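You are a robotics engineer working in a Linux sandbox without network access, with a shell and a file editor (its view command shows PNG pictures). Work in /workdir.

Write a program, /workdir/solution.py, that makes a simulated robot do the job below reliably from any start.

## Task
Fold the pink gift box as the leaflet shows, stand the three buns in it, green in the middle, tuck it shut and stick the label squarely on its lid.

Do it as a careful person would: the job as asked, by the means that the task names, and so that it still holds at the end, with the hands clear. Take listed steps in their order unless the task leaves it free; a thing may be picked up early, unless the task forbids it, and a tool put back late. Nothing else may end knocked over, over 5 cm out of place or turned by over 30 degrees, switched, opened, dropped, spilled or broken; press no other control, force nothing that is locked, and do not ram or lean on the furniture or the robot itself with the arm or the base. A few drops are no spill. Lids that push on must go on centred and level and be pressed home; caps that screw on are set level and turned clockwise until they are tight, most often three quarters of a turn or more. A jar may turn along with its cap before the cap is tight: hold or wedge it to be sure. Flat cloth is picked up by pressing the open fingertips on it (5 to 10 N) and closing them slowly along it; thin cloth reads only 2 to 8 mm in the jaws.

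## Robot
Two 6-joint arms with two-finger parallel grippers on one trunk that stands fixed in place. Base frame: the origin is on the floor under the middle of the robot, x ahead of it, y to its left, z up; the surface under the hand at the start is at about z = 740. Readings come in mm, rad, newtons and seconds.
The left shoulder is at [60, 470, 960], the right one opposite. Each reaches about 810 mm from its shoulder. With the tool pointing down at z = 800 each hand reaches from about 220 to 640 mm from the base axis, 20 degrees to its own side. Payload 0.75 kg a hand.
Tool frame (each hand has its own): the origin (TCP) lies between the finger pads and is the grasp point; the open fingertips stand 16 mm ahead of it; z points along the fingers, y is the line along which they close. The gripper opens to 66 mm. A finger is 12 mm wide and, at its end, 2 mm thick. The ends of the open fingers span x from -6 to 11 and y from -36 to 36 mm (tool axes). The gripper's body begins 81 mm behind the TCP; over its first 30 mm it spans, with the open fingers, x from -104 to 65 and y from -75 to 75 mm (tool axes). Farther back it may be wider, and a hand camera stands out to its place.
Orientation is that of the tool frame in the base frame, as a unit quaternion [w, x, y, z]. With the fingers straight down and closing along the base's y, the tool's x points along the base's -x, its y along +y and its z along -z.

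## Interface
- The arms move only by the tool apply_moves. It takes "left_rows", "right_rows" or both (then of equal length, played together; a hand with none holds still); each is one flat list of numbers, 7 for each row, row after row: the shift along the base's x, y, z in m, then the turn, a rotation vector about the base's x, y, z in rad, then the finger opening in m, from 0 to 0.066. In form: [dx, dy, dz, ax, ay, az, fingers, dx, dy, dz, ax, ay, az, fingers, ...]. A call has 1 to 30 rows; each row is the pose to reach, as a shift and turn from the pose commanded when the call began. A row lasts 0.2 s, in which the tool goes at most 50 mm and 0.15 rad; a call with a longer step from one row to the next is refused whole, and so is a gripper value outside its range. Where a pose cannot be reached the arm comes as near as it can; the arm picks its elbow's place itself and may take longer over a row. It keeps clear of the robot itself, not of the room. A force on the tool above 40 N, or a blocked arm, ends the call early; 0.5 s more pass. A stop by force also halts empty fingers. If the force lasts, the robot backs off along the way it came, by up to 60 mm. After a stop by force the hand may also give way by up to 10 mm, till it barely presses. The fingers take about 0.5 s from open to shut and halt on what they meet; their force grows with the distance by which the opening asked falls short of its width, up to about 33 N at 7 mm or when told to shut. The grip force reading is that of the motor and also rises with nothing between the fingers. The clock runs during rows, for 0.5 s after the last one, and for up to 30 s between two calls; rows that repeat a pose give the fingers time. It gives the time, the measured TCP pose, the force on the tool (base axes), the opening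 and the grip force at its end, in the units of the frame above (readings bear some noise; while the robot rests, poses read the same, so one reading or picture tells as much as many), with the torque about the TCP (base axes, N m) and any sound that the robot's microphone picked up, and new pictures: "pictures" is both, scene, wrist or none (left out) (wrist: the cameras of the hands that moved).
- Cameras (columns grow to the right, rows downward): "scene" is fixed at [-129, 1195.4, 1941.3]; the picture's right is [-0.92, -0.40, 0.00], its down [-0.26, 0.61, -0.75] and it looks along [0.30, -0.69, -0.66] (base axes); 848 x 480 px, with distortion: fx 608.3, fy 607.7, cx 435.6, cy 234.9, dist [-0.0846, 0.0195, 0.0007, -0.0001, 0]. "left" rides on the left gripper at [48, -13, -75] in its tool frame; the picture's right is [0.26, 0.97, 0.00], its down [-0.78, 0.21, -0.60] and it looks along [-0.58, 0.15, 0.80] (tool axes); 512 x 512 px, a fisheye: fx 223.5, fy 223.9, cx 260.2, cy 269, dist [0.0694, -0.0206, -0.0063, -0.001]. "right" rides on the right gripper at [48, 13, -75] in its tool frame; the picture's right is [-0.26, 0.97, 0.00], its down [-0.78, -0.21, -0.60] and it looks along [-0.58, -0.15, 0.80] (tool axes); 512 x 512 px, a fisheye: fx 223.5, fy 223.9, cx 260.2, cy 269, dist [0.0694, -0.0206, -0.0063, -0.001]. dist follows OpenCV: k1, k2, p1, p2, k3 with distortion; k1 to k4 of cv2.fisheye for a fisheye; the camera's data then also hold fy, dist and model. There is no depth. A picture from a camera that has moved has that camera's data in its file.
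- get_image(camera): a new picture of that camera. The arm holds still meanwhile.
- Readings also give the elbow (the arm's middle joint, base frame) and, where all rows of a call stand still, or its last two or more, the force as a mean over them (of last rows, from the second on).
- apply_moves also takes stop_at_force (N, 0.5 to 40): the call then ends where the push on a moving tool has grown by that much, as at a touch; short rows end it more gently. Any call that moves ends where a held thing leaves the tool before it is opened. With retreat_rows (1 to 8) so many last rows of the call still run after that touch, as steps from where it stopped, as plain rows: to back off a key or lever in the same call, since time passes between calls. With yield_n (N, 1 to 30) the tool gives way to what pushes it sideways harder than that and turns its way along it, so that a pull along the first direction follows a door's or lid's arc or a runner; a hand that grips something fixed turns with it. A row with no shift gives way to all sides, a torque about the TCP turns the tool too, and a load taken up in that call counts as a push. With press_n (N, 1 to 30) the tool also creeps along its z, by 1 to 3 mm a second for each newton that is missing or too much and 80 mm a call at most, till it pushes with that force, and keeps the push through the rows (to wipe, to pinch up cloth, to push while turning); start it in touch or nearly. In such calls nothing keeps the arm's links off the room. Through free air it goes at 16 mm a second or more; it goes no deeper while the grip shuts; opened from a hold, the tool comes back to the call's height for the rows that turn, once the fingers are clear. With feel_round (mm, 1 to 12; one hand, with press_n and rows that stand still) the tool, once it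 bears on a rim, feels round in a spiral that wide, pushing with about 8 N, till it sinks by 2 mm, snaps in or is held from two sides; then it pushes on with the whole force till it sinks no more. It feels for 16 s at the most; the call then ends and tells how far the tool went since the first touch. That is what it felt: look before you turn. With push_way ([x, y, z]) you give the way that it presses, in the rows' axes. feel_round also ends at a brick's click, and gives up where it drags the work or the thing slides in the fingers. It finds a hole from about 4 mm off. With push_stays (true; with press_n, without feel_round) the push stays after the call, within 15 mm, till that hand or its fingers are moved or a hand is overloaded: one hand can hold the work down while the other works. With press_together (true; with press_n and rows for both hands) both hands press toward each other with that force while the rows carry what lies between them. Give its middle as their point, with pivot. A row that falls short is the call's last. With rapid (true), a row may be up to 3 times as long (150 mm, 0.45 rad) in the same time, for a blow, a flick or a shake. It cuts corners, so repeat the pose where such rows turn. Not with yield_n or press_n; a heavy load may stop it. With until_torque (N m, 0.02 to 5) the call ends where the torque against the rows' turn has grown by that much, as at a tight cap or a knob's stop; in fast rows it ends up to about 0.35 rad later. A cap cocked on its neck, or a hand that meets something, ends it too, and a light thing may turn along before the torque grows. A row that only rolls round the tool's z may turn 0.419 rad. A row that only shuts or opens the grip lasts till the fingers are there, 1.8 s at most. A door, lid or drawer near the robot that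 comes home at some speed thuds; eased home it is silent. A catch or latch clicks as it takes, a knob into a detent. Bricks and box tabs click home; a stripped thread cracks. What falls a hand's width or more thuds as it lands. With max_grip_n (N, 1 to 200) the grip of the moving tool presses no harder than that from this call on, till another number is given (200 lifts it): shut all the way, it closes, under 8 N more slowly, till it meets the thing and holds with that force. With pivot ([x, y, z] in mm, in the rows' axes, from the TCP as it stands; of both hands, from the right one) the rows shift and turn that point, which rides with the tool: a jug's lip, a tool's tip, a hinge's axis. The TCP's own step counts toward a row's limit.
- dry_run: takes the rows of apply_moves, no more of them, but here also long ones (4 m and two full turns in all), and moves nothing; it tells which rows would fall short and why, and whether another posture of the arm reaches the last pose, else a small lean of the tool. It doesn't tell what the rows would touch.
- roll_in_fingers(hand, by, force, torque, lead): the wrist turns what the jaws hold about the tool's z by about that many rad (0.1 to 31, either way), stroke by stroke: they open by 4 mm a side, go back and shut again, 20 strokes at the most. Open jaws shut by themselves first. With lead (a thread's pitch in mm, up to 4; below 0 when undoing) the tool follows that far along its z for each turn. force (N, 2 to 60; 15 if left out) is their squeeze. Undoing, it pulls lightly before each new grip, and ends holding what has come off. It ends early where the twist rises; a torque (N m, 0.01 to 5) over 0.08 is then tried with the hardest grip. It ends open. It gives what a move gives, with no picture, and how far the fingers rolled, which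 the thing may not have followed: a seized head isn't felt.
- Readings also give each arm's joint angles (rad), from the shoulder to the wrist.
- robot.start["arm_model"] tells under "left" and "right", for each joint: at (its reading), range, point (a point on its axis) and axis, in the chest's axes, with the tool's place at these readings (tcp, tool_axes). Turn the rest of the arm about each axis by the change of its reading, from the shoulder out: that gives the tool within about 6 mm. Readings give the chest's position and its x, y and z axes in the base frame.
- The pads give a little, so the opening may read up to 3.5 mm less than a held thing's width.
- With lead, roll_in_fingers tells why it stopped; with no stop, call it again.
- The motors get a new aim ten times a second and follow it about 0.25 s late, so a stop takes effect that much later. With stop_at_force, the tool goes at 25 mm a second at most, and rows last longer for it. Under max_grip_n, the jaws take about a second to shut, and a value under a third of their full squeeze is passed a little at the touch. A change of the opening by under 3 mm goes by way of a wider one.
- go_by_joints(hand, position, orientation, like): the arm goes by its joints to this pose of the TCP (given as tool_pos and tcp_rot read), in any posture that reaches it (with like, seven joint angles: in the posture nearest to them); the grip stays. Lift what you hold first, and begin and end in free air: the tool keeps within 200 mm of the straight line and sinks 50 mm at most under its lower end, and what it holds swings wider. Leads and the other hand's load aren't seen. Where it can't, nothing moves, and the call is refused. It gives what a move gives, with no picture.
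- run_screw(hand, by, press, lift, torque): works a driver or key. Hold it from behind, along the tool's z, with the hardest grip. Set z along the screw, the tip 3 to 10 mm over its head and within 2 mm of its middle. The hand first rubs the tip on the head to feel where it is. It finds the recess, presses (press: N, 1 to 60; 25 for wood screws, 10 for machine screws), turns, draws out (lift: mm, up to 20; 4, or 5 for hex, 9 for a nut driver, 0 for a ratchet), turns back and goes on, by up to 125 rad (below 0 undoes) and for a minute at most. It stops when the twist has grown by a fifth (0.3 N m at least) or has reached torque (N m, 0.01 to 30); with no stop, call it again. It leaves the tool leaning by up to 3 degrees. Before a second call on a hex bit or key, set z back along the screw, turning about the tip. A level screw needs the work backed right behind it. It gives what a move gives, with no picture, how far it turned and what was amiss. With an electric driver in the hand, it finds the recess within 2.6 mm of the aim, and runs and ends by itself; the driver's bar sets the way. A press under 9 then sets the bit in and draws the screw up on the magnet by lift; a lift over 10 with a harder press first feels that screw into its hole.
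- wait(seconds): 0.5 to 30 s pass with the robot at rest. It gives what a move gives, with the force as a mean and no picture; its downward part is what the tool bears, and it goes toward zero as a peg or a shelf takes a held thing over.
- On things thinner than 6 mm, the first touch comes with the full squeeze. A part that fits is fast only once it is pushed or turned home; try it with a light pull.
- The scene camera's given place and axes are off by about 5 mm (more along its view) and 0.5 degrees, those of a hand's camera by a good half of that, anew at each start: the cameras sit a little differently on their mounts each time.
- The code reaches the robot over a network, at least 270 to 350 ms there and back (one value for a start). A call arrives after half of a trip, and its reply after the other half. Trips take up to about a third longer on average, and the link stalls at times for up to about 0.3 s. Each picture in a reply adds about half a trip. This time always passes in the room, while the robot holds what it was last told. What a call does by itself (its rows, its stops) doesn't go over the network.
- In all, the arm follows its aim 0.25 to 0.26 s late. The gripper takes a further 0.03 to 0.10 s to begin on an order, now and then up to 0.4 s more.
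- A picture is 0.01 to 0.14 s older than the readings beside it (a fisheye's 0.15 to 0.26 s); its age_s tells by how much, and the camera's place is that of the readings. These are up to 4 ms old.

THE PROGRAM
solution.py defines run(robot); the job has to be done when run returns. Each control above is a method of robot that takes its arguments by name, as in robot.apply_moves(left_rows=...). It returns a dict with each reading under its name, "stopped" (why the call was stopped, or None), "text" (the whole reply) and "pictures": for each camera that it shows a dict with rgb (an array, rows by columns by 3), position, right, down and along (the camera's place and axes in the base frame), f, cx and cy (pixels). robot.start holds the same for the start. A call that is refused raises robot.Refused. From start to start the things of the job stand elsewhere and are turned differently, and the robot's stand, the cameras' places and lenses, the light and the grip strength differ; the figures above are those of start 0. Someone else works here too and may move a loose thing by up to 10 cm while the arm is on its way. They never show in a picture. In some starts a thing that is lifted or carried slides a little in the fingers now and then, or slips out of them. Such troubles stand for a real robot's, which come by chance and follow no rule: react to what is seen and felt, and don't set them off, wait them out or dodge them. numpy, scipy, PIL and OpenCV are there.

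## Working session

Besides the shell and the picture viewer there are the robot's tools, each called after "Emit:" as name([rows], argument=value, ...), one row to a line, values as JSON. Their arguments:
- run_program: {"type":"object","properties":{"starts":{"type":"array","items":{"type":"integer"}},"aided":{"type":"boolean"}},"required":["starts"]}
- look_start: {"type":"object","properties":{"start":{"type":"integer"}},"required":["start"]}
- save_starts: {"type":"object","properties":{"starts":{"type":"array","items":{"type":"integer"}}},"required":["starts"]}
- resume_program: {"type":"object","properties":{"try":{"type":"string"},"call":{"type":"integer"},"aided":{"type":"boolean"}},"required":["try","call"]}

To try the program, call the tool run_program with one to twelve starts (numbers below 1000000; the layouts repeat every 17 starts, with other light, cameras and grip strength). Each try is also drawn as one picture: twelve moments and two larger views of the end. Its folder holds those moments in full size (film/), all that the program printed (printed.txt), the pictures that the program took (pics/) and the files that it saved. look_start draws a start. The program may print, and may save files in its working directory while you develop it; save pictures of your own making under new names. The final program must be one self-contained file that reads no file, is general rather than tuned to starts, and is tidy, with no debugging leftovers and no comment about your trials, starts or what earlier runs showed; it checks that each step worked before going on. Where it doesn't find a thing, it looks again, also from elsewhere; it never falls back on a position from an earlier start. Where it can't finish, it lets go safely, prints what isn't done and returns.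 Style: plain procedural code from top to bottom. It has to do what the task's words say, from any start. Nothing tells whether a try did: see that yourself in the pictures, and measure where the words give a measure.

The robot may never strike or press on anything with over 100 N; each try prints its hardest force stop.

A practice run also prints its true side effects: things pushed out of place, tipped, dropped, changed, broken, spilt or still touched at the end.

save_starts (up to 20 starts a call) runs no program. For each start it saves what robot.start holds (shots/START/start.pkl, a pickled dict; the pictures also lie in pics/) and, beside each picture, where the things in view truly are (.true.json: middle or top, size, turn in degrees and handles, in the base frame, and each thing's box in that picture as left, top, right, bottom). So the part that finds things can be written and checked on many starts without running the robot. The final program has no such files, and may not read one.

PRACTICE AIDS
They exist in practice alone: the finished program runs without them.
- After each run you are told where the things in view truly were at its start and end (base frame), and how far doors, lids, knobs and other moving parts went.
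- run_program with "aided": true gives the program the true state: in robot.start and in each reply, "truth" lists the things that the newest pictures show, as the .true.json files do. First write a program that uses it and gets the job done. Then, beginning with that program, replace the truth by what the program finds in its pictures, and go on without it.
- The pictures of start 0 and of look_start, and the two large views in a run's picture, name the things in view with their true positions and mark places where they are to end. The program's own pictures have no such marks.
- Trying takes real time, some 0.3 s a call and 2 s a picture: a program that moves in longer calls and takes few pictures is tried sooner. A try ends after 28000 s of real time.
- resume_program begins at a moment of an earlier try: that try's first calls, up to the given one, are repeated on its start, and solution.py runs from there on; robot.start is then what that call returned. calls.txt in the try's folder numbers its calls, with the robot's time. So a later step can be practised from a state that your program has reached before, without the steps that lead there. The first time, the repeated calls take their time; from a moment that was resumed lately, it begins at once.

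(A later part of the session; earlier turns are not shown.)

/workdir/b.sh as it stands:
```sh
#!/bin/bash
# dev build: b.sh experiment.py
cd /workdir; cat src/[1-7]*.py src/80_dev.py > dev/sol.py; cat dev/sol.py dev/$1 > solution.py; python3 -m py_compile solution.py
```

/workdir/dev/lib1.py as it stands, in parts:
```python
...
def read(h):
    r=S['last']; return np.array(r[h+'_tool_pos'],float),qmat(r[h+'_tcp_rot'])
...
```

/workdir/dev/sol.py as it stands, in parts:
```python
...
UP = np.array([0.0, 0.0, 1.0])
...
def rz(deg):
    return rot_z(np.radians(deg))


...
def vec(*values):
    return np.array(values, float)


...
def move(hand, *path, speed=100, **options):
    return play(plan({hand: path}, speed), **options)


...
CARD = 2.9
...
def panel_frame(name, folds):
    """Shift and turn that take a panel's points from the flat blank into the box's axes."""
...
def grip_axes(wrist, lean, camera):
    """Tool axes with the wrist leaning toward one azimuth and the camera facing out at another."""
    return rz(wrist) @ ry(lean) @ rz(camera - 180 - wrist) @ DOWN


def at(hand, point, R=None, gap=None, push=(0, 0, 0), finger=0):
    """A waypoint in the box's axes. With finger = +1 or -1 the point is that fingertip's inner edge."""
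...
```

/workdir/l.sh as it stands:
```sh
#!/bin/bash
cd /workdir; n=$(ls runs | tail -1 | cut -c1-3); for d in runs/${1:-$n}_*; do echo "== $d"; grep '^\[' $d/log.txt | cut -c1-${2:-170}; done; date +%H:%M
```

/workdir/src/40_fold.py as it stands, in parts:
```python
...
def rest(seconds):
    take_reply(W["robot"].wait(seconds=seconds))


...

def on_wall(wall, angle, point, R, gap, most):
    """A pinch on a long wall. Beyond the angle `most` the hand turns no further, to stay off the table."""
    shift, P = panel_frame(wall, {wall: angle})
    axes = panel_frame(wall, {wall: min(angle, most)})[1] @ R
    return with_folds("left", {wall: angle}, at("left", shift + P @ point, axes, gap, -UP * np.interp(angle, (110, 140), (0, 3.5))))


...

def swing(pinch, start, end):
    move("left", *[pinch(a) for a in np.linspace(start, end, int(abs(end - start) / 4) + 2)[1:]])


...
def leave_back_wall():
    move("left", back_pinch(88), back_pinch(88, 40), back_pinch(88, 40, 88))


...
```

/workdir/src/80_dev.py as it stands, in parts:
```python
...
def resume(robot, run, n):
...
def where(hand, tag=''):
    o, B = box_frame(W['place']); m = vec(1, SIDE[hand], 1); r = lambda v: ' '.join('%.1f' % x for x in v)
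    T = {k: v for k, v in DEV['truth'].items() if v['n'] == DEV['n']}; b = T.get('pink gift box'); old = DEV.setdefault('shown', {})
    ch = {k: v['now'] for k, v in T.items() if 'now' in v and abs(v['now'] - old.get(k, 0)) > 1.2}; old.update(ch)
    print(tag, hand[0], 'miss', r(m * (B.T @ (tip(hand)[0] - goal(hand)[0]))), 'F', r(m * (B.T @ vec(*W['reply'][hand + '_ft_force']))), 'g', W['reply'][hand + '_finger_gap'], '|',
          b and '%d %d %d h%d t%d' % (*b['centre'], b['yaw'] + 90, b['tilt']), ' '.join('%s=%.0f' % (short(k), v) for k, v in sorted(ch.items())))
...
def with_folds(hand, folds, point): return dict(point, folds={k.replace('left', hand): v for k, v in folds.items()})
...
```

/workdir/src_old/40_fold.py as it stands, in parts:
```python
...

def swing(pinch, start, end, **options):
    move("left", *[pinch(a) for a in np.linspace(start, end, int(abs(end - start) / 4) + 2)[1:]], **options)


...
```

```bash
cd /workdir && sed -n 128,215p src_old/40_fold.py | grep -v '^$' | cut -c1-170; grep -h "over\|deep\|pinched\|slipped\|tab\|click\|nudg" runs/02[5-9]_start2/log.txt runs/03[0-5]_start2/log.txt | cut -c1-150 | head -50
```

```text
    where("left", "shut")  # DEV
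    move("left", front_pinch(93, 0, 21 - overlap), front_pinch(93, 12, 21 - overlap), front_pinch(93, 12, 21 - overlap),
         front_pinch(93, 12), front_pinch(93, 12), front_pinch(90), hold=2)
    where("left", "pinched")  # DEV
    W["folds"]["front wall"] = 88
    let_go("right", 15)
    move("right", at("right", (30, 150, 90)))
def has_card(hand):
    return 1.0 < W["reply"][hand + "_finger_gap"] < 5
def crease_wall(pinch, wall, start, peak):
    if not has_card("left"):
        raise Trouble("the %s is not between the fingers" % wall)
    swing(pinch, start, peak)
    where("left", "over")  # DEV
    rest(8)
    swing(pinch, peak, 92)
    where("left", "back")  # DEV
    W["folds"][wall] = 90
def ear_pinch(wall, ear, gap=0, back=0, finger=0):
    point = vec(74, 124, CARD / 2 - 2 * finger) + back * vec(0.9, 0.6, 0)
    return on_panel("left", "left back ear", {"back wall": wall, "left back ear": ear}, point,
                    rz(-38) @ grip_axes(90, 90, 180), gap, finger=finger)
def raise_back_wall():
    hold_down("right", 0, 156, grip_axes(90, 28, 90))
    locate("left")
    pry("left", (70, 99), 90, 48.7, 180, 33)
    locate("left")
    under = [at("left", point, grip_axes(60, 33, 170), 30, finger=1) for point in
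             ((78, 158, 40), (78, 155, 10), (78, 153, 4.5), (78, 142, 4.5), (78, 139, 13), (77, 132, 22))]
    up = [ear_pinch(a, np.interp(a, (0, 45, 90), (62, 38, -4))) for a in np.linspace(0, 98, 14)]
    travel({"left": under[:1] + up})
    move("left", *under[1:], ear_pinch(0, 62, 30, finger=1), speed=45)
    move("left", ear_pinch(0, 62, 6, finger=1), ear_pinch(0, 62), hold=2)
    move("left", *up)
    where("left", "up")  # DEV
    move("left", ear_pinch(80, -4), ear_pinch(62, 0), ear_pinch(62, 0, 50), ear_pinch(54, 0, 50, 20), back_pinch(52, 50, 88))
    W["folds"]["back wall"] = 42
def grip_back_wall(angle):
    travel({"left": [back_pinch(angle, 50, 88)] + [back_pinch(a) for a in np.linspace(angle, 152, 8)]})
    move("left", back_pinch(angle, 50), back_pinch(angle), hold=3)
    where("left", "deep")  # DEV
def fold_ear(hand, wall, peak=142):
    way, name = (1 if wall == "back" else -1), "left %s ear" % wall
    leans = ((58, 80, 104), (50, 54, 62), (90, 100, 115)) if way > 0 else ((109, 98, 88), (46, 50, 54), (90, 95, 113))
    stands = min(W["folds"][wall + " wall"], 88)
    def behind(angle, off=0, up=0, out=0):
        shift, P = panel_frame(name, {wall + " wall": np.interp(angle, (40, 100), (stands, stands + 3)), name: angle})
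        R = grip_axes(*[np.interp(angle, (0, 80, 145), lean) for lean in leans])
        point = shift + P @ vec(way * np.interp(angle, (55, 100), (62, 80)), 139, -4 - off) + vec(0, out, up)
        return with_folds(hand, {name: angle}, at(hand, point, R, 0, P[:, 2] * (off == 0) * max(angle, 0) / 108))
    start = W["folds"].get("%s %s ear" % (hand, wall), 0)
    path = [behind(start, 10, 50, 40), behind(start, 10)] + [behind(a) for a in np.linspace(start, peak, 12)]
    travel({hand: path})
    move(hand, *path[1:], speed=70)
    where(hand, "ear")  # DEV
    rest(6)
    move(hand, *[behind(a, 1) for a in np.linspace(peak, 70, 6)], behind(70, 3, 70, 30))
    W["folds"]["%s %s ear" % (hand, wall)] = 84
def side_pose(hand, outer, inner, lean, gap, finger, off=0, up=0):
    """A fingertip on the inner wall's outside. A gap below zero sets the other fingertip's y instead."""
    top = inner * np.interp(inner, (22, 100), (0.1, 0.5))
    folds = {"left outer wall": outer, "left wall top": top, "left inner wall": inner - top}
    shift, P = panel_frame("left inner wall", folds)
    point = shift + P @ vec(-9, 204, -off) + UP * up
    R = ry(np.interp(lean, (18, 38), (-26, 0))) @ grip_axes(90, lean, 180)
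    if gap < 0:
        gap = min((-gap - point[1]) / cos(lean), 66)
    return with_folds(hand, folds, at(hand, point, R, gap, finger=finger))
def lift_side(hand):
[29] over l miss 0.4 -1.1 0.5 F -4.7 3.8 2.4 g 0.0 | 387 -1 742 h5 t0 
[27] pinched l miss -3.5 -1.5 2.1 F -3.3 9.5 12.2 g 12.9 | 395 -6 741 h0 t0 FW=50
[27] pinched l miss 8.7 -2.0 4.8 F 5.6 -3.7 0.2 g 3.0 | 378 2 741 h3 t0 FW=85
[31] over l miss 1.4 -2.8 3.8 F -4.3 4.3 3.0 g 3.5 | 347 7 761 h10 t13 BW=10 FW=139 LFE=-4 RBE=3 RFE=-5
[53] deep l miss 0.1 -2.4 -0.3 F 0.5 0.5 1.3 g 2.1 | 345 12 742 h9 t0 BW=52 LBE=6 LLW=1
[55] MARK deep call 55 t 172.1 real 129
[56] over l miss 3.3 0.3 1.4 F 1.5 -0.9 2.3 g 3.0 | 342 7 759 h6 t16 BW=133 LBE=-8
[95] pinched r miss -0.7 0.1 -1.4 F 2.2 -4.3 -1.8 g 0.0 | 367 28 741 h2 t0 
[32] pinched l miss 3.6 -0.8 -0.4 F 6.7 -5.7 -0.1 g 3.0 | 381 33 741 h-2 t0 FW=86
[37] over l miss -1.6 -4.4 8.9 F -6.3 6.3 16.1 g 3.5 | 367 38 741 h4 t0 FW=139 LFE=-4 RFE=-4
[59] deep l miss -0.7 -1.1 -0.4 F 2.5 -1.1 1.9 g 2.3 | 361 43 742 h4 t0 BW=52 LBE=6 LLW=1
[61] MARK deep call 61 t 182.4 real 211
[63] over l miss 7.5 -1.0 6.2 F 0.6 1.6 13.0 g 4.6 | 358 43 741 h3 t0 BW=136 LBE=-2 LLW=-2 LWT=1
[97] pinched r miss -1.5 0.1 -1.4 F 3.0 -5.8 -2.9 g 0.0 | 385 55 741 h11 t0 
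[32] pinched l miss 2.1 -1.0 -1.1 F 5.0 -7.1 -5.0 g 2.8 | 380 33 741 h-1 t0 FW=86
[36] over l miss -2.8 0.2 -2.4 F 2.0 -1.9 -1.1 g 11.7 | 396 41 742 h-1 t0 FW=117
[98] pinched r miss 2.1 -4.2 9.8 F 1.7 -1.7 4.4 g 17.0 | 368 46 741 h1 t0 RBE=89 RFE=89 RIW=110 ROW=89 RWT=52
[96] nudge r miss 0.7 0.1 1.4 F -3.7 3.9 1.0 g 0.0 | 368 46 741 h1 t0 BW=67 FW=90 LBE=4 RBE=78 RFE=86 RIW=25 ROW=49 RWT=14
[103] deep l miss -2.6 -3.4 3.0 F -5.4 1.0 4.3 g 2.1 | 363 18 749 h3 t8 LBE=-4 LLW=2
[103] deep l miss -0.7 -0.1 -0.7 F -2.2 1.2 0.5 g 2.3 | 369 46 741 h0 t0 BW=68 FW=84 LBE=4 RFE=82 RIW=25
[110] pinched r miss 4.9 -1.7 11.4 F 1.4 -0.6 -1.6 g 8.5 | 369 50 742 h0 t0 RIW=111 RWT=69
```

```bash
cd /workdir && for r in 033 034 035 036; do echo "== $r"; grep -h '^\[' runs/${r}_start2/log.txt | cut -c1-150 | tail -14; done; grep -n "def roll_side" -A52 src_old/40_fold.py | cut -c5-170 | grep -v '^$'
```

```text
== 033
[103] deep l miss -0.7 -0.1 -0.7 F -2.2 1.2 0.5 g 2.3 | 369 46 741 h0 t0 BW=68 FW=84 LBE=4 RFE=82 RIW=25
[105]  r miss 0.3 -0.7 1.9 F 0.0 -0.1 0.2 g 0.0 | 367 48 741 h0 t0 BW=90
[105] MARK held call 105 t 317.4 real 50
[107] 140 r miss 2.1 -0.3 2.9 F -0.9 4.7 2.9 g 33.8 | 367 48 741 h0 t0 FW=82 RBE=89 RFE=89 RIW=54 ROW=88 RWT=82
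[108] apply_moves {'stopped': 'stopped in row 3 (right hand): the held thing left the tool; the commanded pose is now the measured one', 'stopped in r
[108] play:239 < move:277 < roll_side:907 < dev:1003 < run:949 Trouble('the arm stopped: stopped in row 3 (right hand): the held thing left the tool; 
[108] real 76
== 034
[107] 140 r miss 2.5 -0.3 3.3 F -1.4 4.2 3.2 g 33.4 | 367 48 741 h0 t0 BW=90 FW=82 LBE=4 RBE=89 RFE=89 RIW=55 ROW=88 RWT=80
[108] apply_moves {'stopped': 'stopped in row 3 (right hand): the held thing left the tool; the commanded pose is now the measured one', 'stopped in r
[109] 168 r miss 5.0 -2.6 8.8 F 0.3 -2.4 3.2 g 18.4 | 369 49 741 h0 t0 RIW=77 ROW=90 RWT=85
[110] pinched r miss 4.9 -1.7 11.4 F 1.4 -0.6 -1.6 g 8.5 | 369 50 742 h0 t0 RIW=111 RWT=69
[110] MARK rolled call 110 t 332.2 real 53
[112]  r miss 3.4 -4.3 11.6 F 0.3 -0.4 -3.4 g 29.7 | 367 48 743 h0 t1 RFE=82 RIW=56 RWT=46
[114]  l miss 3.1 -1.0 9.6 F 3.3 -1.5 -2.8 g 40.2 | 368 46 741 h0 t0 BW=80 RBE=78 ROW=50
[115]  r miss 3.1 -6.1 12.7 F 0.7 -3.7 -0.7 g 29.7 | 368 46 741 h0 t0 
[115] MARK locked call 115 t 337.8 real 68
[115] real 68
== 035
[109] 15 r miss 3.4 -1.9 5.2 F 0.7 1.0 8.1 g 17.7 | 368 49 741 h0 t0 RIW=79
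[110] 12 r miss 3.1 -2.8 5.7 F 0.9 -2.6 0.3 g 15.9 | 368 49 741 h0 t0 RIW=88 RWT=80
[111] 10 r miss 3.4 -2.9 5.7 F 3.0 -4.1 1.1 g 13.8 | 368 49 741 h0 t0 RIW=98 RWT=73
[112] 8 r miss 3.7 -1.0 5.5 F 1.4 -4.5 1.9 g 9.0 | 368 49 741 h0 t0 RIW=108 RWT=72
[113] 0 r miss 3.7 -0.9 5.6 F 1.5 -2.5 0.0 g 8.5 | 368 49 741 h0 t0 
[113] MARK rolled call 113 t 336.6 real 64
[115] 4 r miss 3.2 -0.4 5.5 F 1.0 -1.0 2.1 g 8.5 | 368 48 741 h0 t0 
[116] 8 r miss 3.2 -0.2 5.4 F 1.7 -2.9 8.2 g 8.5 | 368 48 741 h0 t0 
[117] 14 r miss 3.2 -0.1 5.3 F 1.6 -3.7 13.6 g 8.5 | 368 48 741 h0 t0 
[120]  r miss 0.7 1.3 -0.5 F 0.8 -0.3 -2.5 g 30.4 | 368 48 742 h0 t0 RIW=107
[122]  l miss -0.2 0.8 0.8 F 3.6 -0.3 -3.0 g 40.2 | 368 48 741 h0 t0 
[123]  r miss -0.3 1.1 -0.5 F -0.8 0.4 -1.0 g 30.4 | 368 48 741 h0 t0 
[123] MARK locked call 123 t 348.9 real 94
[123] real 94
== 036
[125] 2 r miss 0.7 -1.3 1.7 F 0.6 -1.9 5.2 g 0.0 | 368 48 741 h0 t0 BW=90 FW=83 LBE=4 RBE=89 RFE=89 RIW=100 ROW=90 RWT=79
[126] apply_moves {'heard': 'click'}
[126] 4 r miss 0.6 -0.7 -0.0 F 0.4 -2.8 7.9 g 0.0 | 368 47 742 h0 t0 RIW=98 RWT=81
[127] 7 r miss 0.6 0.4 -0.4 F 0.8 -2.1 10.4 g 0.0 | 368 47 743 h0 t1 RIW=96 RWT=83
[128] 10 r miss 0.4 1.1 -0.6 F 0.8 -2.2 13.9 g 0.0 | 368 47 745 h0 t2 RIW=94 RWT=85
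[129] 14 r miss 0.6 2.2 -1.2 F 0.7 -2.7 17.3 g 0.0 | 367 47 746 h0 t2 RIW=91 RWT=88
[130] 20 r miss 0.4 2.9 -1.5 F 0.7 -3.6 27.3 g 0.0 | 367 46 747 h0 t3 RIW=89 RWT=90
[132]  r miss 1.2 0.8 -1.8 F -0.2 0.3 -2.9 g 0.0 | 367 43 742 h0 t0 
[132] MARK pressed call 132 t 363.1 real 119
[132] real 119
def roll_side(hand):
    outer = W["folds"][hand + " outer wall"]
    bent = W["folds"][hand + " wall top"] + W["folds"][hand + " inner wall"]
    def push(outer, inner, lean, y, off=1, up=0, force=0):
        return dict(side_pose(hand, outer, max(inner, bent), lean, -y, -1, off, up), push=-force * UP)
    def squeeze(gap, force):
        return at(hand, (-3, 107.5 - gap / 2, 17), ry(-24) @ grip_axes(90, -4, 180), gap, -force * UP)
    path = [push(outer, bent, 34, 300, 12, 40), push(outer, bent, 34, 300, 10), push(outer, bent, 34, 300, 2),
            push((outer + 80) / 2, (bent + 66) / 2, 30, 300, 2), push(80, 66, 24, 135), push(86, 80, 20, 120),
            push(86, 95, 15, 112), push(87, 110, 10, 108, force=1), push(87, 125, 4, 107.5, force=2),
            push(87, 140, 0, 107.5, 0.5, force=2.5), squeeze(28, 4), squeeze(26, 4)]
    travel({hand: path})
    move(hand, *path[1:], speed=50)
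    where(hand, "deep")  # DEV
    move(hand, squeeze(24, 0), squeeze(22, -2), squeeze(14, -2), squeeze(12, 0), on_side(hand, 17, 3), speed=12, hold=2)
    where(hand, "pinched")  # DEV
    # As the jaws ease off they slip down the walls and draw the tab into its slot.
    move(hand, on_side(hand, 17, 3, 14), on_side(hand, 17, 10, 14), on_side(hand, 17, 10), speed=3)
    where(hand, "slipped")  # DEV
    move(hand, on_side(hand, 17, 28), on_side(hand, 90, 28))
    W["folds"].update({hand + " outer wall": 90, hand + " wall top": 76, hand + " inner wall": 103})
def on_side(hand, z, gap=0, force=0, y=100.3):
    return at(hand, (-3, y, z), ry(-24) @ grip_axes(90, 0, 180), gap, -force * UP)
def press_tab(hand):
    move(hand, on_side(hand, 90, y=98), on_side(hand, 68, y=98))
    reply = move(hand, on_side(hand, 64, y=98), on_side(hand, 62, force=9, y=98), hold=4, speed=40)
    where(hand, "tab")  # DEV
    move(hand, on_side(hand, 64, y=98), on_side(hand, 90, 30))
    return "click" in reply.get("heard", "")
def carry_box(hand, place):
    """Drag the box to a place by its finished side wall."""
    move(hand, on_side(hand, 90, 36), on_side(hand, 32, 36), on_side(hand, 32), hold=2)
    path = [on_side(hand, 33) for W["place"] in np.linspace(W["place"], place, 5)]
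    move(hand, *path, speed=70, hold=1)
    move(hand, on_side(hand, 33, 30), on_side(hand, 90, 30))
```

```bash
cd /workdir && cat dev/e14.py | cut -c1-200; grep -h '^\[' runs/01[6-9]_start9/log.txt | cut -c1-150 | grep -v "MARK\|real" | head -30; for s in 3 4; do grep '^\[' runs/051_start$s/log.txt | grep "deep r\|pinched r\|slipped\|nudged\|raised\|pried\|over\|TROUBLE" | cut -c1-130; done
```

```text
H='right'
def ear_pose(a,e,gap=0,back=0,psi=38,finger=0):
    R=rz(-psi)@grip_axes(90,90,180)
    return on_panel(H,'left back ear',{'back wall':a,'left back ear':e},vec(74,124,1.45-(2 if finger else 0))+back*vec(.9,.6,0),R,gap,finger=finger)
def deep(a,gap=0,back=0,psi=37):
    R=rz(-psi)@grip_axes(90,90,180)
    return on_panel(H,'back wall',{'back wall':a},vec(100+back*.7,91+back*.75,1.45),R,gap)
def press(a,off=0,F=0,y=60):
    t,P=panel_frame('back wall',{'back wall':a}); R=grip_axes(50,22,180)
    return with_folds('left',{'back wall':a},at('left',t+P@vec(101,y,-off-3),R,0,-F*unit(vec(0.27,0,1))))
def dev(robot):
    restore(robot,'/workdir/runs/018_start9/mark_deep.pkl')
    D=lambda a,b,n=8:[deep(x) for x in np.linspace(a,b,n)]
    move(H,*D(52,133,12)); where(H,132)
    for k in range(2): take_reply(robot.wait(seconds=30))
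    move(H,*D(133,82),deep(82,30)); locate(H,'rest')
    move(H,deep(82,0),*D(82,133)); where(H,132); W['folds']['back wall']=130
    path=[press(a,0,5.5) for a in np.linspace(131,149,4)]
    travel({'left':[press(128,50)]+path})
    move('left',press(128,3),press(131),press(131,0,5.5),speed=60); where('left','touch')
    move_both({'left':path,H:[deep(131,g) for g in (10,30,50,66)]},speed=50); where('left','over'); where(H); take_reply(robot.wait(seconds=8)); where('left','held')
    move_both({'left':path[::-1],H:[deep(131,g) for g in (66,50,30,0)]},speed=50,hold=2); where('left','back')
    move('left',press(131),press(128,50)); park('left')
    move(H,*D(131,88),deep(88,30)); locate(H,'rest')
    move(H,deep(88,30,110)); locate(H); mark('back')
[10]  l miss -0.9 0.3 -0.1 F 0.1 1.2 11.3 g 65.9 | 351 5 741 h0 t0 
[10]  r miss -2.1 -1.5 -0.6 F 0.4 -1.0 8.1 g 65.9 | 351 5 741 h0 t0 
[11]  l miss -6.8 0.1 -0.2 F -8.5 6.3 11.9 g 65.9 | 371 -2 741 h0 t0 
[11]  r miss -8.0 -3.5 -0.6 F -6.3 2.9 11.5 g 65.8 | 371 -2 741 h0 t0 
[12]  l miss -1.2 -0.6 0.1 F -3.7 3.1 1.4 g 66.0 | 376 -3 741 h0 t0 
[12]  r miss 0.3 1.3 -0.3 F -4.0 4.4 1.4 g 66.0 | 376 -3 741 h0 t0 
[13]  l miss 0.4 1.6 -1.5 F 0.3 0.2 -2.7 g 66.0 | 376 -3 742 h0 t0 
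[13]  r miss 0.0 2.5 -1.1 F -0.7 -0.3 -2.1 g 66.0 | 376 -3 742 h0 t0 
[14]  r miss 0.0 2.5 -1.1 F -0.7 -0.3 -2.1 g 66.0 | 376 -3 742 h0 t0 
[17]  r miss 0.1 2.6 0.2 F 0.6 1.4 -0.9 g 66.0 | 379 -6 741 h1 t0 
[21] pried r miss 3.1 2.7 -0.4 F -6.7 10.8 21.9 g 56.6 | 380 -6 741 h1 t0 FW=45
[23]  r miss -1.1 0.8 0.3 F 4.8 -4.2 -1.8 g 65.6 | 380 -6 741 h1 t0 FW=19
[25] raised r miss -14.0 -5.1 -1.0 F -7.9 3.3 1.4 g 50.4 | 382 -5 741 h2 t0 FW=72 LFE=-9
[26] pinched r miss 0.6 -2.0 0.2 F -0.6 -0.9 2.6 g 3.2 | 383 -5 741 h3 t0 FW=80 LFE=-18
[29] carried r miss 3.0 -0.2 2.4 F 3.7 -3.6 -2.1 g 1.9 | 342 -5 742 h0 t1 FW=85 LFE=-6
[30] over r miss 0.6 -0.9 2.7 F -4.4 4.4 4.4 g 1.9 | 339 -4 742 h0 t1 FW=138 RFE=-2
[31] held r miss 1.3 -0.5 2.7 F -3.6 3.3 3.0 g 1.9 | 339 -4 742 h0 t1 RFE=-5
[32] back r miss 0.4 -1.6 1.1 F 2.2 -3.2 0.7 g 1.8 | 339 -4 742 h0 t0 FW=86 RFE=-1
[34]  r miss 0.2 -1.5 1.6 F 2.4 -3.8 -1.9 g 23.8 | 339 -4 742 h0 t0 FW=82
[37] apply_moves {'stopped': 'stopped in row 10 (right hand): the force on the tool passed its limit at 42 N (the readings are from after the stop); t
[37] ", line 824, in dev
[38]  r miss -0.3 1.9 0.0 F -1.0 1.4 -0.7 g 65.8 | 340 -5 742 h0 t0 LFE=-7
[42] pried r miss -1.9 -1.3 -0.5 F -10.0 10.1 21.2 g 47.1 | 340 -5 742 h0 t0 RBE=38
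[44]  r miss -0.5 -0.1 -0.9 F 4.7 -6.5 -1.8 g 60.7 | 341 -5 742 h0 t0 RBE=14
[46] raised r miss 2.0 4.6 -0.3 F -5.8 5.3 1.8 g 29.9 | 341 -5 743 h0 t1 RBE=53
[47] pinched r miss 2.1 0.5 0.3 F 9.1 -5.0 -0.2 g 1.8 | 341 -5 742 h0 t0 RBE=61
[48] up r miss 1.0 1.1 0.3 F 5.2 -2.8 -2.5 g 1.8 | 341 -5 742 h0 t0 RBE=43
[49] up r miss 1.5 0.7 1.9 F 3.9 0.3 -2.8 g 1.9 | 341 -5 742 h0 t0 RBE=-4
[51]  r miss 1.1 -0.5 0.7 F 0.6 0.6 -3.1 g 24.8 | 341 -5 742 h0 t0 RBE=20
[53] near r miss 0.2 -0.0 1.8 F -5.1 1.3 1.0 g 66.0 | 341 -5 742 h0 t0 FW=82
[30] TROUBLE clear a bun is no longer where it was
[73] pried l miss 1.0 2.3 0.3 F -8.4 10.8 24.6 g 55.4 | 376 37 741 h1 t0 FW=44
[77] raised l miss -0.4 0.6 -2.4 F -7.2 3.6 0.2 g 20.8 | 382 35 741 h-3 t0 FW=79
[83] over l miss -1.4 -1.2 3.1 F -4.8 5.4 10.9 g 2.3 | 360 43 741 h3 t0 FW=135
[96] pried l miss -1.3 -2.4 0.9 F -7.8 7.0 21.8 g 47.9 | 359 44 742 h3 t0 FW=80 LBE=38 RFE=-1 RWT=1
[111] over l miss 4.4 -0.5 3.4 F 0.9 0.7 9.1 g 2.3 | 358 45 742 h2 t0 BW=128 LBE=1 RLW=1
[119] TROUBLE back the back wall stands at 72 degrees
[138] over l miss 4.2 -1.1 3.7 F 1.7 -0.0 8.5 g 2.0 | 360 46 741 h1 t0 BW=128 LBE=1
[154] pried r miss -1.3 -2.2 -0.0 F -9.9 9.5 22.7 g 55.4 | 362 46 741 h2 t0 BW=73 LBE=9 RIW=46
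[179] nudged r miss -0.6 -1.2 -1.3 F 0.8 -0.2 -2.3 g 0.0 | 361 46 741 h2 t0 FW=80 RFE=85 RIW=33
[189] deep r miss -3.3 -1.5 1.4 F -0.8 -1.2 -0.1 g 26.4 | 361 47 742 h2 t0 BW=89 LBE=5 RBE=90 RFE=90 RIW=127 ROW=90 RWT=32
[190] pinched r miss 0.6 -0.5 0.8 F 2.7 -4.1 1.2 g 8.2 | 363 47 741 h2 t0 RIW=122 RWT=58
[191] slipped r miss -5.1 3.4 -6.1 F 0.8 -2.8 -4.6 g 9.9 | 361 43 743 h3 t1 LBE=1 RIW=120 RWT=59
[199] deep r miss -3.1 1.0 -2.2 F -0.5 -0.5 -0.5 g 26.4 | 361 46 742 h2 t0 RIW=118 RWT=48
[200] pinched r miss -0.6 -1.5 -0.2 F 1.9 -5.8 0.3 g 8.2 | 362 46 742 h2 t0 RIW=121 RWT=58
[201] slipped r miss -3.5 0.5 -3.8 F 1.4 -2.3 -5.3 g 10.6 | 361 45 742 h2 t0 
[209] deep r miss -3.8 0.4 -2.3 F 0.8 -0.3 -0.4 g 26.1 | 361 46 742 h2 t0 RIW=115 RWT=48
[210] pinched r miss -0.3 -0.1 -1.1 F 2.1 -5.7 0.5 g 8.2 | 363 47 742 h3 t0 RIW=121 RWT=58
[211] slipped r miss -2.9 1.0 -3.6 F 1.1 -3.1 -0.4 g 10.6 | 362 45 742 h3 t0 RIW=119
[215] TROUBLE right the right tab has not clicked home
[59] pried l miss 1.0 0.5 -0.1 F -6.5 6.7 21.8 g 54.9 | 385 33 741 h-1 t0 FW=44
[63] raised l miss 1.1 0.7 -1.4 F -5.9 3.3 -0.5 g 21.4 | 390 30 741 h-4 t0 FW=81
[69] over l miss -0.8 -2.0 2.8 F -5.1 5.5 9.8 g 2.2 | 370 38 741 h3 t0 FW=135
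[82] pried l miss -0.6 -2.1 0.1 F -7.9 8.2 21.0 g 46.9 | 370 41 742 h4 t0 FW=80 LBE=38 RFE=-1 RWT=1
[98] over l miss 3.7 -2.4 4.5 F 2.6 -1.5 9.6 g 2.2 | 369 40 742 h2 t0 BW=127 LBE=1 LWT=1 RLW=1
[106] TROUBLE back the back wall stands at 72 degrees
[125] over l miss 4.9 -0.6 2.8 F 2.2 -0.1 9.3 g 2.2 | 371 45 742 h1 t0 BW=126 LBE=1
[141] pried r miss -1.4 -1.7 0.5 F -8.8 9.3 23.4 g 55.0 | 372 45 741 h3 t0 BW=72 LBE=10 RIW=46
[162] nudged r miss -0.1 -1.1 -0.6 F 0.3 -0.2 -2.0 g 0.0 | 371 45 741 h3 t0 FW=80 RFE=83 RIW=27
[172] deep r miss -4.0 -0.2 -1.3 F -0.1 -1.8 -0.4 g 26.1 | 370 46 742 h3 t0 BW=90 RBE=89 RFE=89 RIW=95 ROW=89 RWT=70
[173] pinched r miss -0.6 -1.3 -0.4 F 1.4 -4.4 -0.4 g 8.5 | 372 47 742 h3 t0 LBE=4 RIW=113 RWT=67
[174] slipped r miss -4.7 1.4 -5.4 F 1.1 -3.6 -2.7 g 10.2 | 370 44 742 h4 t0 RIW=115 ROW=90 RWT=64
[180] deep r miss -3.4 0.6 -2.3 F 2.0 -2.8 -0.4 g 25.9 | 369 45 742 h3 t0 RIW=107 RWT=58
[181] pinched r miss -0.9 -1.9 0.5 F 2.9 -4.2 -2.7 g 8.3 | 371 46 742 h3 t0 RIW=119 RWT=60
[182] slipped r miss -5.3 1.3 -4.4 F -0.2 -2.2 -2.8 g 9.9 | 369 43 742 h3 t0 LBE=3
[190] deep r miss -3.5 1.7 -1.6 F -0.3 -2.2 -0.8 g 25.9 | 368 44 742 h3 t0 RIW=109 RWT=57
[191] pinched r miss -0.9 -1.8 0.5 F 3.0 -6.4 -2.7 g 8.5 | 370 46 742 h3 t0 RIW=120 RWT=60
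[192] slipped r miss -4.6 1.8 -5.3 F -0.1 -2.1 -2.7 g 10.2 | 369 43 742 h3 t0 RIW=118 RWT=61
[198] TROUBLE right the right tab has not clicked home
```

```bash
cd /workdir && python3 - <<'E'
p='src/40_fold.py'; s=open(p).read()
a=s.index("def on_wall("); b=s.index("def ear_pinch")
s=s[:a]+'''def on_wall(wall, angle, point, R, gap, most, force):
    """A pinch on a long wall. Beyond the angle `most` the hand turns no further: it opens, and its upper finger presses."""
    shift, P = panel_frame(wall, {wall: angle})
    axes = panel_frame(wall, {wall: min(angle, most)})[1] @ R
    push = vec(-0.2 * np.sign(point[0]), 0, -1) * np.interp(angle, (105, most), (0, force))
    slack = np.clip(angle - most - 4, 0, 1) * (4 + 0.6 * (angle - most))
    lower = axes[:, 1] * np.sign(axes[2, 1]) * max(slack - CARD, 0) / 2
    return with_folds("left", {wall: angle}, at("left", shift + P @ point - lower, axes, gap + slack, push))


def front_pinch(angle, gap=0, back=0):
    R = rz(-24) @ grip_axes(180, 90, 90)
    return on_wall("front wall", angle, vec(-91, 42, CARD / 2) - back * R[:, 2], R, gap, 134, 7)


def back_pinch(angle, gap=0, back=0):
    R = rz(-37) @ grip_axes(90, 90, 180)
    return on_wall("back wall", angle, vec(100 + 0.7 * back, 91 + 0.75 * back, CARD / 2), R, gap, 128, 6)


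'''+s[b:]
open(p,'w').write(s)
E
cat > dev/e30.py <<'E'
def dev(robot):
    resume(robot,'051_start4',68)
    for a,b in ((88,134),(134,138),(138,144),(144,153)):
        swing(front_pinch,a,b); where('left',b)
    rest(8); where('left')
    swing(front_pinch,153,134); where('left',134); swing(front_pinch,134,92); where('left',92)
    move("left", front_pinch(92, 24), front_pinch(92, 24, 50)); where('left')
E
cat > dev/e31.py <<'E'
def dev(robot):
    resume(robot,'051_start4',97)
    for a,b in ((52,128),(128,132),(132,140),(140,149)):
        swing(back_pinch,a,b); where('left',b)
    rest(8); where('left')
    swing(back_pinch,149,128); where('left',128); swing(back_pinch,128,92); where('left',92)
    leave_back_wall(); where('left')
E
./b.sh e31.py; python3 dev/fake.py 4 | cut -c1-200;  ./b.sh e30.py; python3 dev/fake.py 4 | cut -c1-200
```

```text
  100 swing:1<dev:3 3 rows: l table 7 (2 rail)
  101 swing:1<dev:3 3 rows: l table -1 (2 rail)
  103 swing:1<dev:5 6 rows: l table 2 (0 rail)
fake ok 105 calls 24 s [362.1  42.6   3.3]
fake ok 76 calls 21 s [360.  40.   3.]
```

Emit:
resume_program(try="051_start4", call=68, aided=true)

```text
start 4: the program ran to its end; ended at 181 s after 8 calls; force stops 0; side effects: none; picture: runs/052_start4/film.png
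truly, at the start (base frame, mm): pink gift box middle [341.0, 26.0, 741.0], turned -123.0 degrees; purple cased bun middle [258.0, 278.0, 759.0], turned -66.0 degrees; green cased bun middle [381.0, 345.0, 759.0], turned -43.0 degrees; purple cased bun middle [499.0, 321.0, 759.0], turned 49.0 degrees; order label middle [452.0, -350.0, 815.0], turned -93.0 degrees; pink gift box left inner wall middle [449.0, 190.0, 741.0], turned to -0.0 degrees (shut 90.0, open 0.0); pink gift box left front ear middle [342.0, 172.0, 741.0], turned to -0.0 degrees (shut 90.0, open 0.0); pink gift box left wall top middle [431.0, 164.0, 741.0], turned to -0.0 degrees (shut 90.0, open 0.0); pink gift box right outer wall middle [268.0, -85.0, 741.0], turned to -0.0 degrees (shut 90.0, open 0.0); pink gift box left outer wall middle [413.0, 137.0, 741.0], turned to -0.0 degrees (shut 90.0, open 0.0); pink gift box right wall top middle [250.0, -112.0, 741.0], turned to -0.0 degrees (shut 90.0, open 0.0); pink gift box right front ear middle [207.0, -33.0, 741.0], turned to -0.0 degrees (shut 90.0, open 0.0); pink gift box right back ear middle [339.0, -120.0, 741.0], turned to 0.0 degrees (shut 90.0, open 0.0); pink gift box right inner wall middle [233.0, -138.0, 741.0], turned to 0.0 degrees (shut 90.0, open 0.0); pink gift box front wall middle [274.0, 70.0, 741.0], turned to 0.0 degrees (shut 90.0, open 0.0); pink gift box back wall middle [408.0, -18.0, 741.0], turned to -0.0 degrees (shut 90.0, open 0.0)
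truly, at the end (base frame, mm): pink gift box middle [369.0, 39.0, 742.0], turned -86.0 degrees; purple cased bun middle [278.0, 329.0, 759.0], turned -46.0 degrees; green cased bun middle [381.0, 345.0, 759.0], turned -43.0 degrees; purple cased bun middle [498.0, 389.0, 759.0], turned 58.0 degrees; order label middle [452.0, -350.0, 815.0], turned -93.0 degrees; pink gift box left front ear middle [305.0, 157.0, 769.0], turned to -1.3 degrees (shut 90.0, open 0.0); pink gift box front wall middle [313.0, 35.0, 770.0], turned to 82.0 degrees (shut 90.0, open 0.0); pink gift box right wall top middle [379.0, -126.0, 742.0], turned to 0.4 degrees (shut 90.0, open 0.0); pink gift box right inner wall middle [381.0, -157.0, 742.0], turned to -0.0 degrees (shut 90.0, open 0.0); pink gift box right outer wall middle [377.0, -94.0, 742.0], turned to 0.1 degrees (shut 90.0, open 0.0); pink gift box right back ear middle [455.0, -79.0, 742.0], turned to 0.7 degrees (shut 90.0, open 0.0); pink gift box right front ear middle [321.0, -87.0, 769.0], turned to -1.3 degrees (shut 90.0, open 0.0); pink gift box left outer wall middle [360.0, 171.0, 742.0], turned to -0.0 degrees (shut 90.0, open 0.0); pink gift box left wall top middle [358.0, 203.0, 742.0], turned to 0.1 degrees (shut 90.0, open 0.0); pink gift box right lid wing middle [535.0, -64.0, 742.0], turned to 0.7 degrees (shut 90.0, open 0.0); pink gift box left back ear middle [440.0, 166.0, 742.0], turned to 0.3 degrees (shut 90.0, open 0.0)
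truly, parts that move: pink gift box left inner wall turns from 90 (shut) to 0 (open) degrees: -0 at the start, -0 to -0 on the way, -0 at the end; pink gift box left front ear turns from 90 (shut) to 0 (open) degrees: -0 at the start, -5.4 to -0 on the way, -1.3 at the end; pink gift box left wall top turns from 90 (shut) to 0 (open) degrees: -0 at the start, -0 to 0.2 on the way, 0.1 at the end; pink gift box right outer wall turns from 90 (shut) to 0 (open) degrees: -0 at the start, -0 to 0.5 on the way, 0.1 at the end; pink gift box left outer wall turns from 90 (shut) to 0 (open) degrees: -0 at the start, -0 to 0.2 on the way, -0 at the end; pink gift box right wall top turns from 90 (shut) to 0 (open) degrees: -0 at the start, -0 to 0.6 on the way, 0.4 at the end; pink gift box right front ear turns from 90 (shut) to 0 (open) degrees: -0 at the start, -5.4 to -0 on the way, -1.3 at the end; pink gift box right back ear turns from 90 (shut) to 0 (open) degrees: 0 at the start, 0 to 0.7 on the way, 0.7 at the end
```

```bash
cd /workdir && ./l.sh
```

```text
== runs/052_start4
[69] 134 l miss 3.1 -1.8 -1.1 F -4.8 2.2 10.5 g 2.4 | 370 38 741 h3 t0 FW=136
[70] 138 l miss 2.1 -1.9 -0.0 F -7.1 4.9 13.9 g 2.4 | 370 38 741 h3 t0 FW=137 LFE=-2 RFE=-2
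[71] 144 l miss 1.1 -0.4 -2.4 F -5.6 4.6 11.0 g 10.2 | 378 38 741 h3 t0 
[72] 153 l miss 0.3 -0.6 0.6 F -6.7 5.7 14.3 g 17.0 | 381 38 741 h3 t0 
[73]  l miss 2.6 -1.1 -0.9 F -5.0 1.9 10.4 g 16.6 | 385 38 741 h3 t0 FW=138 LFE=-5 RFE=-5
[74] 134 l miss 6.5 2.6 -8.9 F 4.7 -4.4 -1.0 g 1.9 | 385 42 742 h4 t0 FW=133 LFE=-1 RFE=-1
[75] 92 l miss 0.3 0.5 0.1 F 2.1 -3.6 -2.3 g 1.8 | 369 39 751 h4 t4 BW=2 FW=88
[76]  l miss 0.6 -1.4 1.7 F 2.1 -4.0 -2.5 g 23.8 | 369 39 742 h4 t0 BW=-0 FW=82
[76] real 180
05:59
```

```bash
cd /workdir && python3 - <<'E'
p='src/40_fold.py'; s=open(p).read()
a=s.index("def on_wall("); b=s.index("def ear_pinch")
s=s[:a]+'''def on_wall(wall, angle, point, R, gap, most, force):
    """A pinch on a long wall. Beyond the angle `most` the hand turns no further, to stay off the table, and bears down."""
    shift, P = panel_frame(wall, {wall: angle})
    axes = panel_frame(wall, {wall: min(angle, most)})[1] @ R
    push = vec(-0.1 * np.sign(point[0]), 0, -1) * np.interp(angle, (105, most, most + 8), (0, 6, force))
    return with_folds("left", {wall: angle}, at("left", shift + P @ point - UP * max(angle - most, 0) / 7, axes, gap, push))


def front_pinch(angle, gap=0, back=0):
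    R = rz(-24) @ grip_axes(180, 90, 90)
    return on_wall("front wall", angle, vec(-91, 42, CARD / 2) - back * R[:, 2], R, gap, 134, 11)


def back_pinch(angle, gap=0, back=0):
    R = rz(-37) @ grip_axes(90, 90, 180)
    return on_wall("back wall", angle, vec(100 + 0.7 * back, 91 + 0.75 * back, CARD / 2), R, gap, 124, 10)


'''+s[b:]
s=s.replace('''def swing(pinch, start, end):
    move("left", *[pinch(a) for a in np.linspace(start, end, int(abs(end - start) / 4) + 2)[1:]])''','''def swing(pinch, start, end, **options):
    move("left", *[pinch(a) for a in np.linspace(start, end, int(abs(end - start) / 4) + 2)[1:]], **options)''')
open(p,'w').write(s)
E
sed -i 's/swing(front_pinch,a,b)/swing(front_pinch,a,b,max_grip_n=10 if a>100 else 200)/; s/swing(front_pinch,134,92)/swing(front_pinch,134,92,max_grip_n=200)/' dev/e30.py
sed -i 's/swing(back_pinch,a,b)/swing(back_pinch,a,b,max_grip_n=10 if a>100 else 200)/; s/swing(back_pinch,128,92)/swing(back_pinch,128,92,max_grip_n=200)/' dev/e31.py; ./b.sh e31.py; python3 dev/fake.py 4 | cut -c1-200;  ./b.sh e30.py
```

```text
  101 swing:1<dev:3 3 rows: l table 5 (2 rail)
fake ok 105 calls 24 s [362.1  42.6   3.3]
```

Emit:
resume_program(try="051_start4", call=68, aided=true)

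```text
start 4: the program ran to its end; ended at 182 s after 8 calls; force stops 0; side effects: none; picture: runs/053_start4/film.png
truly, at the start (base frame, mm): pink gift box middle [341.0, 26.0, 741.0], turned -123.0 degrees; purple cased bun middle [258.0, 278.0, 759.0], turned -66.0 degrees; green cased bun middle [381.0, 345.0, 759.0], turned -43.0 degrees; purple cased bun middle [499.0, 321.0, 759.0], turned 49.0 degrees; order label middle [452.0, -350.0, 815.0], turned -93.0 degrees; pink gift box left inner wall middle [449.0, 190.0, 741.0], turned to -0.0 degrees (shut 90.0, open 0.0); pink gift box left front ear middle [342.0, 172.0, 741.0], turned to -0.0 degrees (shut 90.0, open 0.0); pink gift box left wall top middle [431.0, 164.0, 741.0], turned to -0.0 degrees (shut 90.0, open 0.0); pink gift box right outer wall middle [268.0, -85.0, 741.0], turned to -0.0 degrees (shut 90.0, open 0.0); pink gift box left outer wall middle [413.0, 137.0, 741.0], turned to -0.0 degrees (shut 90.0, open 0.0); pink gift box right wall top middle [250.0, -112.0, 741.0], turned to -0.0 degrees (shut 90.0, open 0.0); pink gift box right front ear middle [207.0, -33.0, 741.0], turned to -0.0 degrees (shut 90.0, open 0.0); pink gift box right back ear middle [339.0, -120.0, 741.0], turned to 0.0 degrees (shut 90.0, open 0.0); pink gift box right inner wall middle [233.0, -138.0, 741.0], turned to 0.0 degrees (shut 90.0, open 0.0); pink gift box front wall middle [274.0, 70.0, 741.0], turned to 0.0 degrees (shut 90.0, open 0.0); pink gift box back wall middle [408.0, -18.0, 741.0], turned to -0.0 degrees (shut 90.0, open 0.0)
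truly, at the end (base frame, mm): pink gift box middle [368.0, 41.0, 742.0], turned -86.0 degrees; purple cased bun middle [278.0, 329.0, 759.0], turned -46.0 degrees; green cased bun middle [381.0, 345.0, 759.0], turned -43.0 degrees; purple cased bun middle [498.0, 389.0, 759.0], turned 58.0 degrees; order label middle [452.0, -350.0, 815.0], turned -93.0 degrees; pink gift box left front ear middle [302.0, 158.0, 769.0], turned to -15.4 degrees (shut 90.0, open 0.0); pink gift box front wall middle [316.0, 37.0, 770.0], turned to 89.1 degrees (shut 90.0, open 0.0); pink gift box right wall top middle [380.0, -124.0, 742.0], turned to 0.5 degrees (shut 90.0, open 0.0); pink gift box right inner wall middle [382.0, -155.0, 742.0], turned to -0.0 degrees (shut 90.0, open 0.0); pink gift box right outer wall middle [378.0, -92.0, 742.0], turned to 0.3 degrees (shut 90.0, open 0.0); pink gift box right back ear middle [456.0, -76.0, 742.0], turned to 0.3 degrees (shut 90.0, open 0.0); pink gift box right front ear middle [319.0, -85.0, 769.0], turned to -15.4 degrees (shut 90.0, open 0.0); pink gift box left outer wall middle [359.0, 173.0, 742.0], turned to 0.1 degrees (shut 90.0, open 0.0); pink gift box left wall top middle [356.0, 205.0, 742.0], turned to 0.1 degrees (shut 90.0, open 0.0); pink gift box left back ear middle [438.0, 168.0, 742.0], turned to 0.1 degrees (shut 90.0, open 0.0); pink gift box left inner wall middle [354.0, 236.0, 742.0], turned to -0.0 degrees (shut 90.0, open 0.0)
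truly, parts that move: pink gift box left inner wall turns from 90 (shut) to 0 (open) degrees: -0 at the start, -0 to -0 on the way, -0 at the end; pink gift box left front ear turns from 90 (shut) to 0 (open) degrees: -0 at the start, -32.9 to -0 on the way, -15.4 at the end; pink gift box left wall top turns from 90 (shut) to 0 (open) degrees: -0 at the start, -0 to 0.2 on the way, 0.1 at the end; pink gift box right outer wall turns from 90 (shut) to 0 (open) degrees: -0 at the start, -0 to 0.5 on the way, 0.3 at the end; pink gift box left outer wall turns from 90 (shut) to 0 (open) degrees: -0 at the start, -0 to 0.2 on the way, 0.1 at the end; pink gift box right wall top turns from 90 (shut) to 0 (open) degrees: -0 at the start, -0 to 0.5 on the way, 0.5 at the end; pink gift box right front ear turns from 90 (shut) to 0 (open) degrees: -0 at the start, -32.9 to -0 on the way, -15.4 at the end; pink gift box right back ear turns from 90 (shut) to 0 (open) degrees: 0 at the start, 0 to 0.3 on the way, 0.3 at the end
```

```bash
cd /workdir && ./l.sh; ./b.sh e31.py
```

```text
== runs/053_start4
[69] 134 l miss 2.5 -2.0 -0.5 F -3.1 1.6 9.0 g 2.2 | 370 38 741 h3 t0 FW=134
[70] 138 l miss 2.6 -2.1 -0.2 F -5.5 4.3 15.5 g 3.0 | 370 38 741 h3 t0 FW=138 LFE=-3 RFE=-3
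[71] 144 l miss 2.2 -2.1 1.2 F -4.6 5.4 20.3 g 3.8 | 370 38 741 h3 t0 FW=142 LFE=-11 RFE=-11
[72] 153 l miss 1.2 -2.1 5.3 F -6.9 7.7 24.3 g 5.1 | 370 38 741 h3 t0 FW=147 LFE=-21 RFE=-21
[73]  l miss 2.7 -2.3 3.3 F -3.7 2.9 18.3 g 6.2 | 371 38 741 h3 t0 FW=150 LFE=-33 RFE=-33
[74] 134 l miss 3.4 -1.9 -1.5 F 3.9 -5.4 3.1 g 2.9 | 371 38 741 h3 t0 FW=136 LFE=-15 RFE=-15
[75] 92 l miss -1.0 -0.3 0.4 F 2.1 -3.8 -2.1 g 2.2 | 368 40 742 h4 t0 FW=92
[76]  l miss -0.4 0.0 -0.4 F 2.1 -3.9 -2.6 g 24.3 | 368 41 742 h4 t0 FW=89
[76] real 38
06:01
```

Emit:
resume_program(try="051_start4", call=97, aided=true)

```text
start 4: the program ran to its end; ended at 276 s after 8 calls; force stops 0; side effects: none; picture: runs/054_start4/film.png
truly, at the start (base frame, mm): pink gift box middle [341.0, 26.0, 741.0], turned -123.0 degrees; purple cased bun middle [258.0, 278.0, 759.0], turned -66.0 degrees; green cased bun middle [381.0, 345.0, 759.0], turned -43.0 degrees; purple cased bun middle [499.0, 321.0, 759.0], turned 49.0 degrees; order label middle [452.0, -350.0, 815.0], turned -93.0 degrees; pink gift box left inner wall middle [449.0, 190.0, 741.0], turned to -0.0 degrees (shut 90.0, open 0.0); pink gift box left front ear middle [342.0, 172.0, 741.0], turned to -0.0 degrees (shut 90.0, open 0.0); pink gift box left wall top middle [431.0, 164.0, 741.0], turned to -0.0 degrees (shut 90.0, open 0.0); pink gift box right outer wall middle [268.0, -85.0, 741.0], turned to -0.0 degrees (shut 90.0, open 0.0); pink gift box left outer wall middle [413.0, 137.0, 741.0], turned to -0.0 degrees (shut 90.0, open 0.0); pink gift box right wall top middle [250.0, -112.0, 741.0], turned to -0.0 degrees (shut 90.0, open 0.0); pink gift box right front ear middle [207.0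, -33.0, 741.0], turned to -0.0 degrees (shut 90.0, open 0.0); pink gift box right back ear middle [339.0, -120.0, 741.0], turned to 0.0 degrees (shut 90.0, open 0.0); pink gift box right inner wall middle [233.0, -138.0, 741.0], turned to 0.0 degrees (shut 90.0, open 0.0); pink gift box front wall middle [274.0, 70.0, 741.0], turned to 0.0 degrees (shut 90.0, open 0.0); pink gift box back wall middle [408.0, -18.0, 741.0], turned to -0.0 degrees (shut 90.0, open 0.0)
truly, at the end (base frame, mm): pink gift box middle [369.0, 39.0, 742.0], turned -86.0 degrees; purple cased bun middle [278.0, 329.0, 759.0], turned -46.0 degrees; green cased bun middle [381.0, 345.0, 759.0], turned -43.0 degrees; purple cased bun middle [498.0, 389.0, 759.0], turned 58.0 degrees; order label middle [452.0, -350.0, 815.0], turned -93.0 degrees; pink gift box left lid wing middle [423.0, 156.0, 849.0], turned to -1.2 degrees (shut 90.0, open 0.0); pink gift box left back ear middle [414.0, 165.0, 769.0], turned to 0.2 degrees (shut 90.0, open 0.0); pink gift box left wall top middle [358.0, 203.0, 742.0], turned to 1.2 degrees (shut 90.0, open 0.0); pink gift box left inner wall middle [356.0, 235.0, 743.0], turned to -0.0 degrees (shut 90.0, open 0.0); pink gift box left outer wall middle [360.0, 171.0, 742.0], turned to 0.8 degrees (shut 90.0, open 0.0); pink gift box left front ear middle [304.0, 157.0, 769.0], turned to -1.3 degrees (shut 90.0, open 0.0); pink gift box lid middle [430.0, 43.0, 849.0], turned to -1.0 degrees (shut 90.0, open 0.0); pink gift box tuck flap middle [438.0, 44.0, 924.0], turned to -0.0 degrees (shut 90.0, open 0.0); pink gift box back wall middle [423.0, 43.0, 771.0], turned to 85.2 degrees (shut 90.0, open 0.0); pink gift box front wall middle [312.0,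 35.0, 770.0], turned to 79.8 degrees (shut 90.0, open 0.0); label feeder middle [500.0, -352.0, 777.0], turned -93.0 degrees
truly, parts that move: pink gift box left inner wall turns from 90 (shut) to 0 (open) degrees: -0 at the start, -0 to -0 on the way, -0 at the end; pink gift box left front ear turns from 90 (shut) to 0 (open) degrees: -0 at the start, -1.6 to -0 on the way, -1.3 at the end; pink gift box left wall top turns from 90 (shut) to 0 (open) degrees: -0 at the start, -0 to 1.3 on the way, 1.2 at the end; pink gift box right outer wall turns from 90 (shut) to 0 (open) degrees: -0 at the start, -0.2 to 1.1 on the way, 0.1 at the end; pink gift box left outer wall turns from 90 (shut) to 0 (open) degrees: -0 at the start, -0 to 1.1 on the way, 0.8 at the end; pink gift box right wall top turns from 90 (shut) to 0 (open) degrees: -0 at the start, -0 to 1.5 on the way, 1.3 at the end; pink gift box right front ear turns from 90 (shut) to 0 (open) degrees: -0 at the start, -1.6 to -0 on the way, -1.3 at the end; pink gift box right back ear turns from 90 (shut) to 0 (open) degrees: 0 at the start, 0 to 1.4 on the way, 1.4 at the end
```

```bash
cd /workdir && ./l.sh
```

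```text
== runs/054_start4
[98] 128 l miss -0.9 -2.6 1.6 F 0.1 1.1 17.9 g 2.2 | 369 40 741 h3 t0 BW=128 FW=80 LFE=-1 LWT=1 RLW=1
[99] 132 l miss -3.9 -2.5 -1.4 F -0.5 0.5 16.2 g 5.0 | 369 40 741 h3 t0 BW=136 LLW=-5 L=-3
[100] 140 l miss -1.1 -2.5 1.3 F -0.6 0.4 22.1 g 6.1 | 369 40 741 h3 t0 BW=140 LBE=-7 LLW=-8 L=-4
[101] 149 l miss 1.7 -2.6 5.8 F 0.6 1.0 23.5 g 7.0 | 369 40 741 h3 t0 BW=144 LBE=-17 LLW=-11 L=-6
[102]  l miss 1.3 -2.7 5.3 F -1.4 2.1 25.2 g 7.4 | 369 40 741 h2 t0 LBE=-20
[103] 128 l miss -6.7 -1.8 -5.8 F -1.6 -2.7 4.8 g 5.8 | 368 41 741 h2 t0 BW=138 LBE=-10 LLW=-6 L=-4
[104] 92 l miss -0.6 -0.5 -0.7 F -2.7 0.6 2.9 g 2.1 | 370 40 743 h4 t1 BW=92 LBE=0 LLW=-1 L=-1
[105]  l miss 0.8 0.7 0.6 F 3.2 -1.0 -1.9 g 40.2 | 369 39 742 h4 t0 BW=85
[105] real 164
06:04
```

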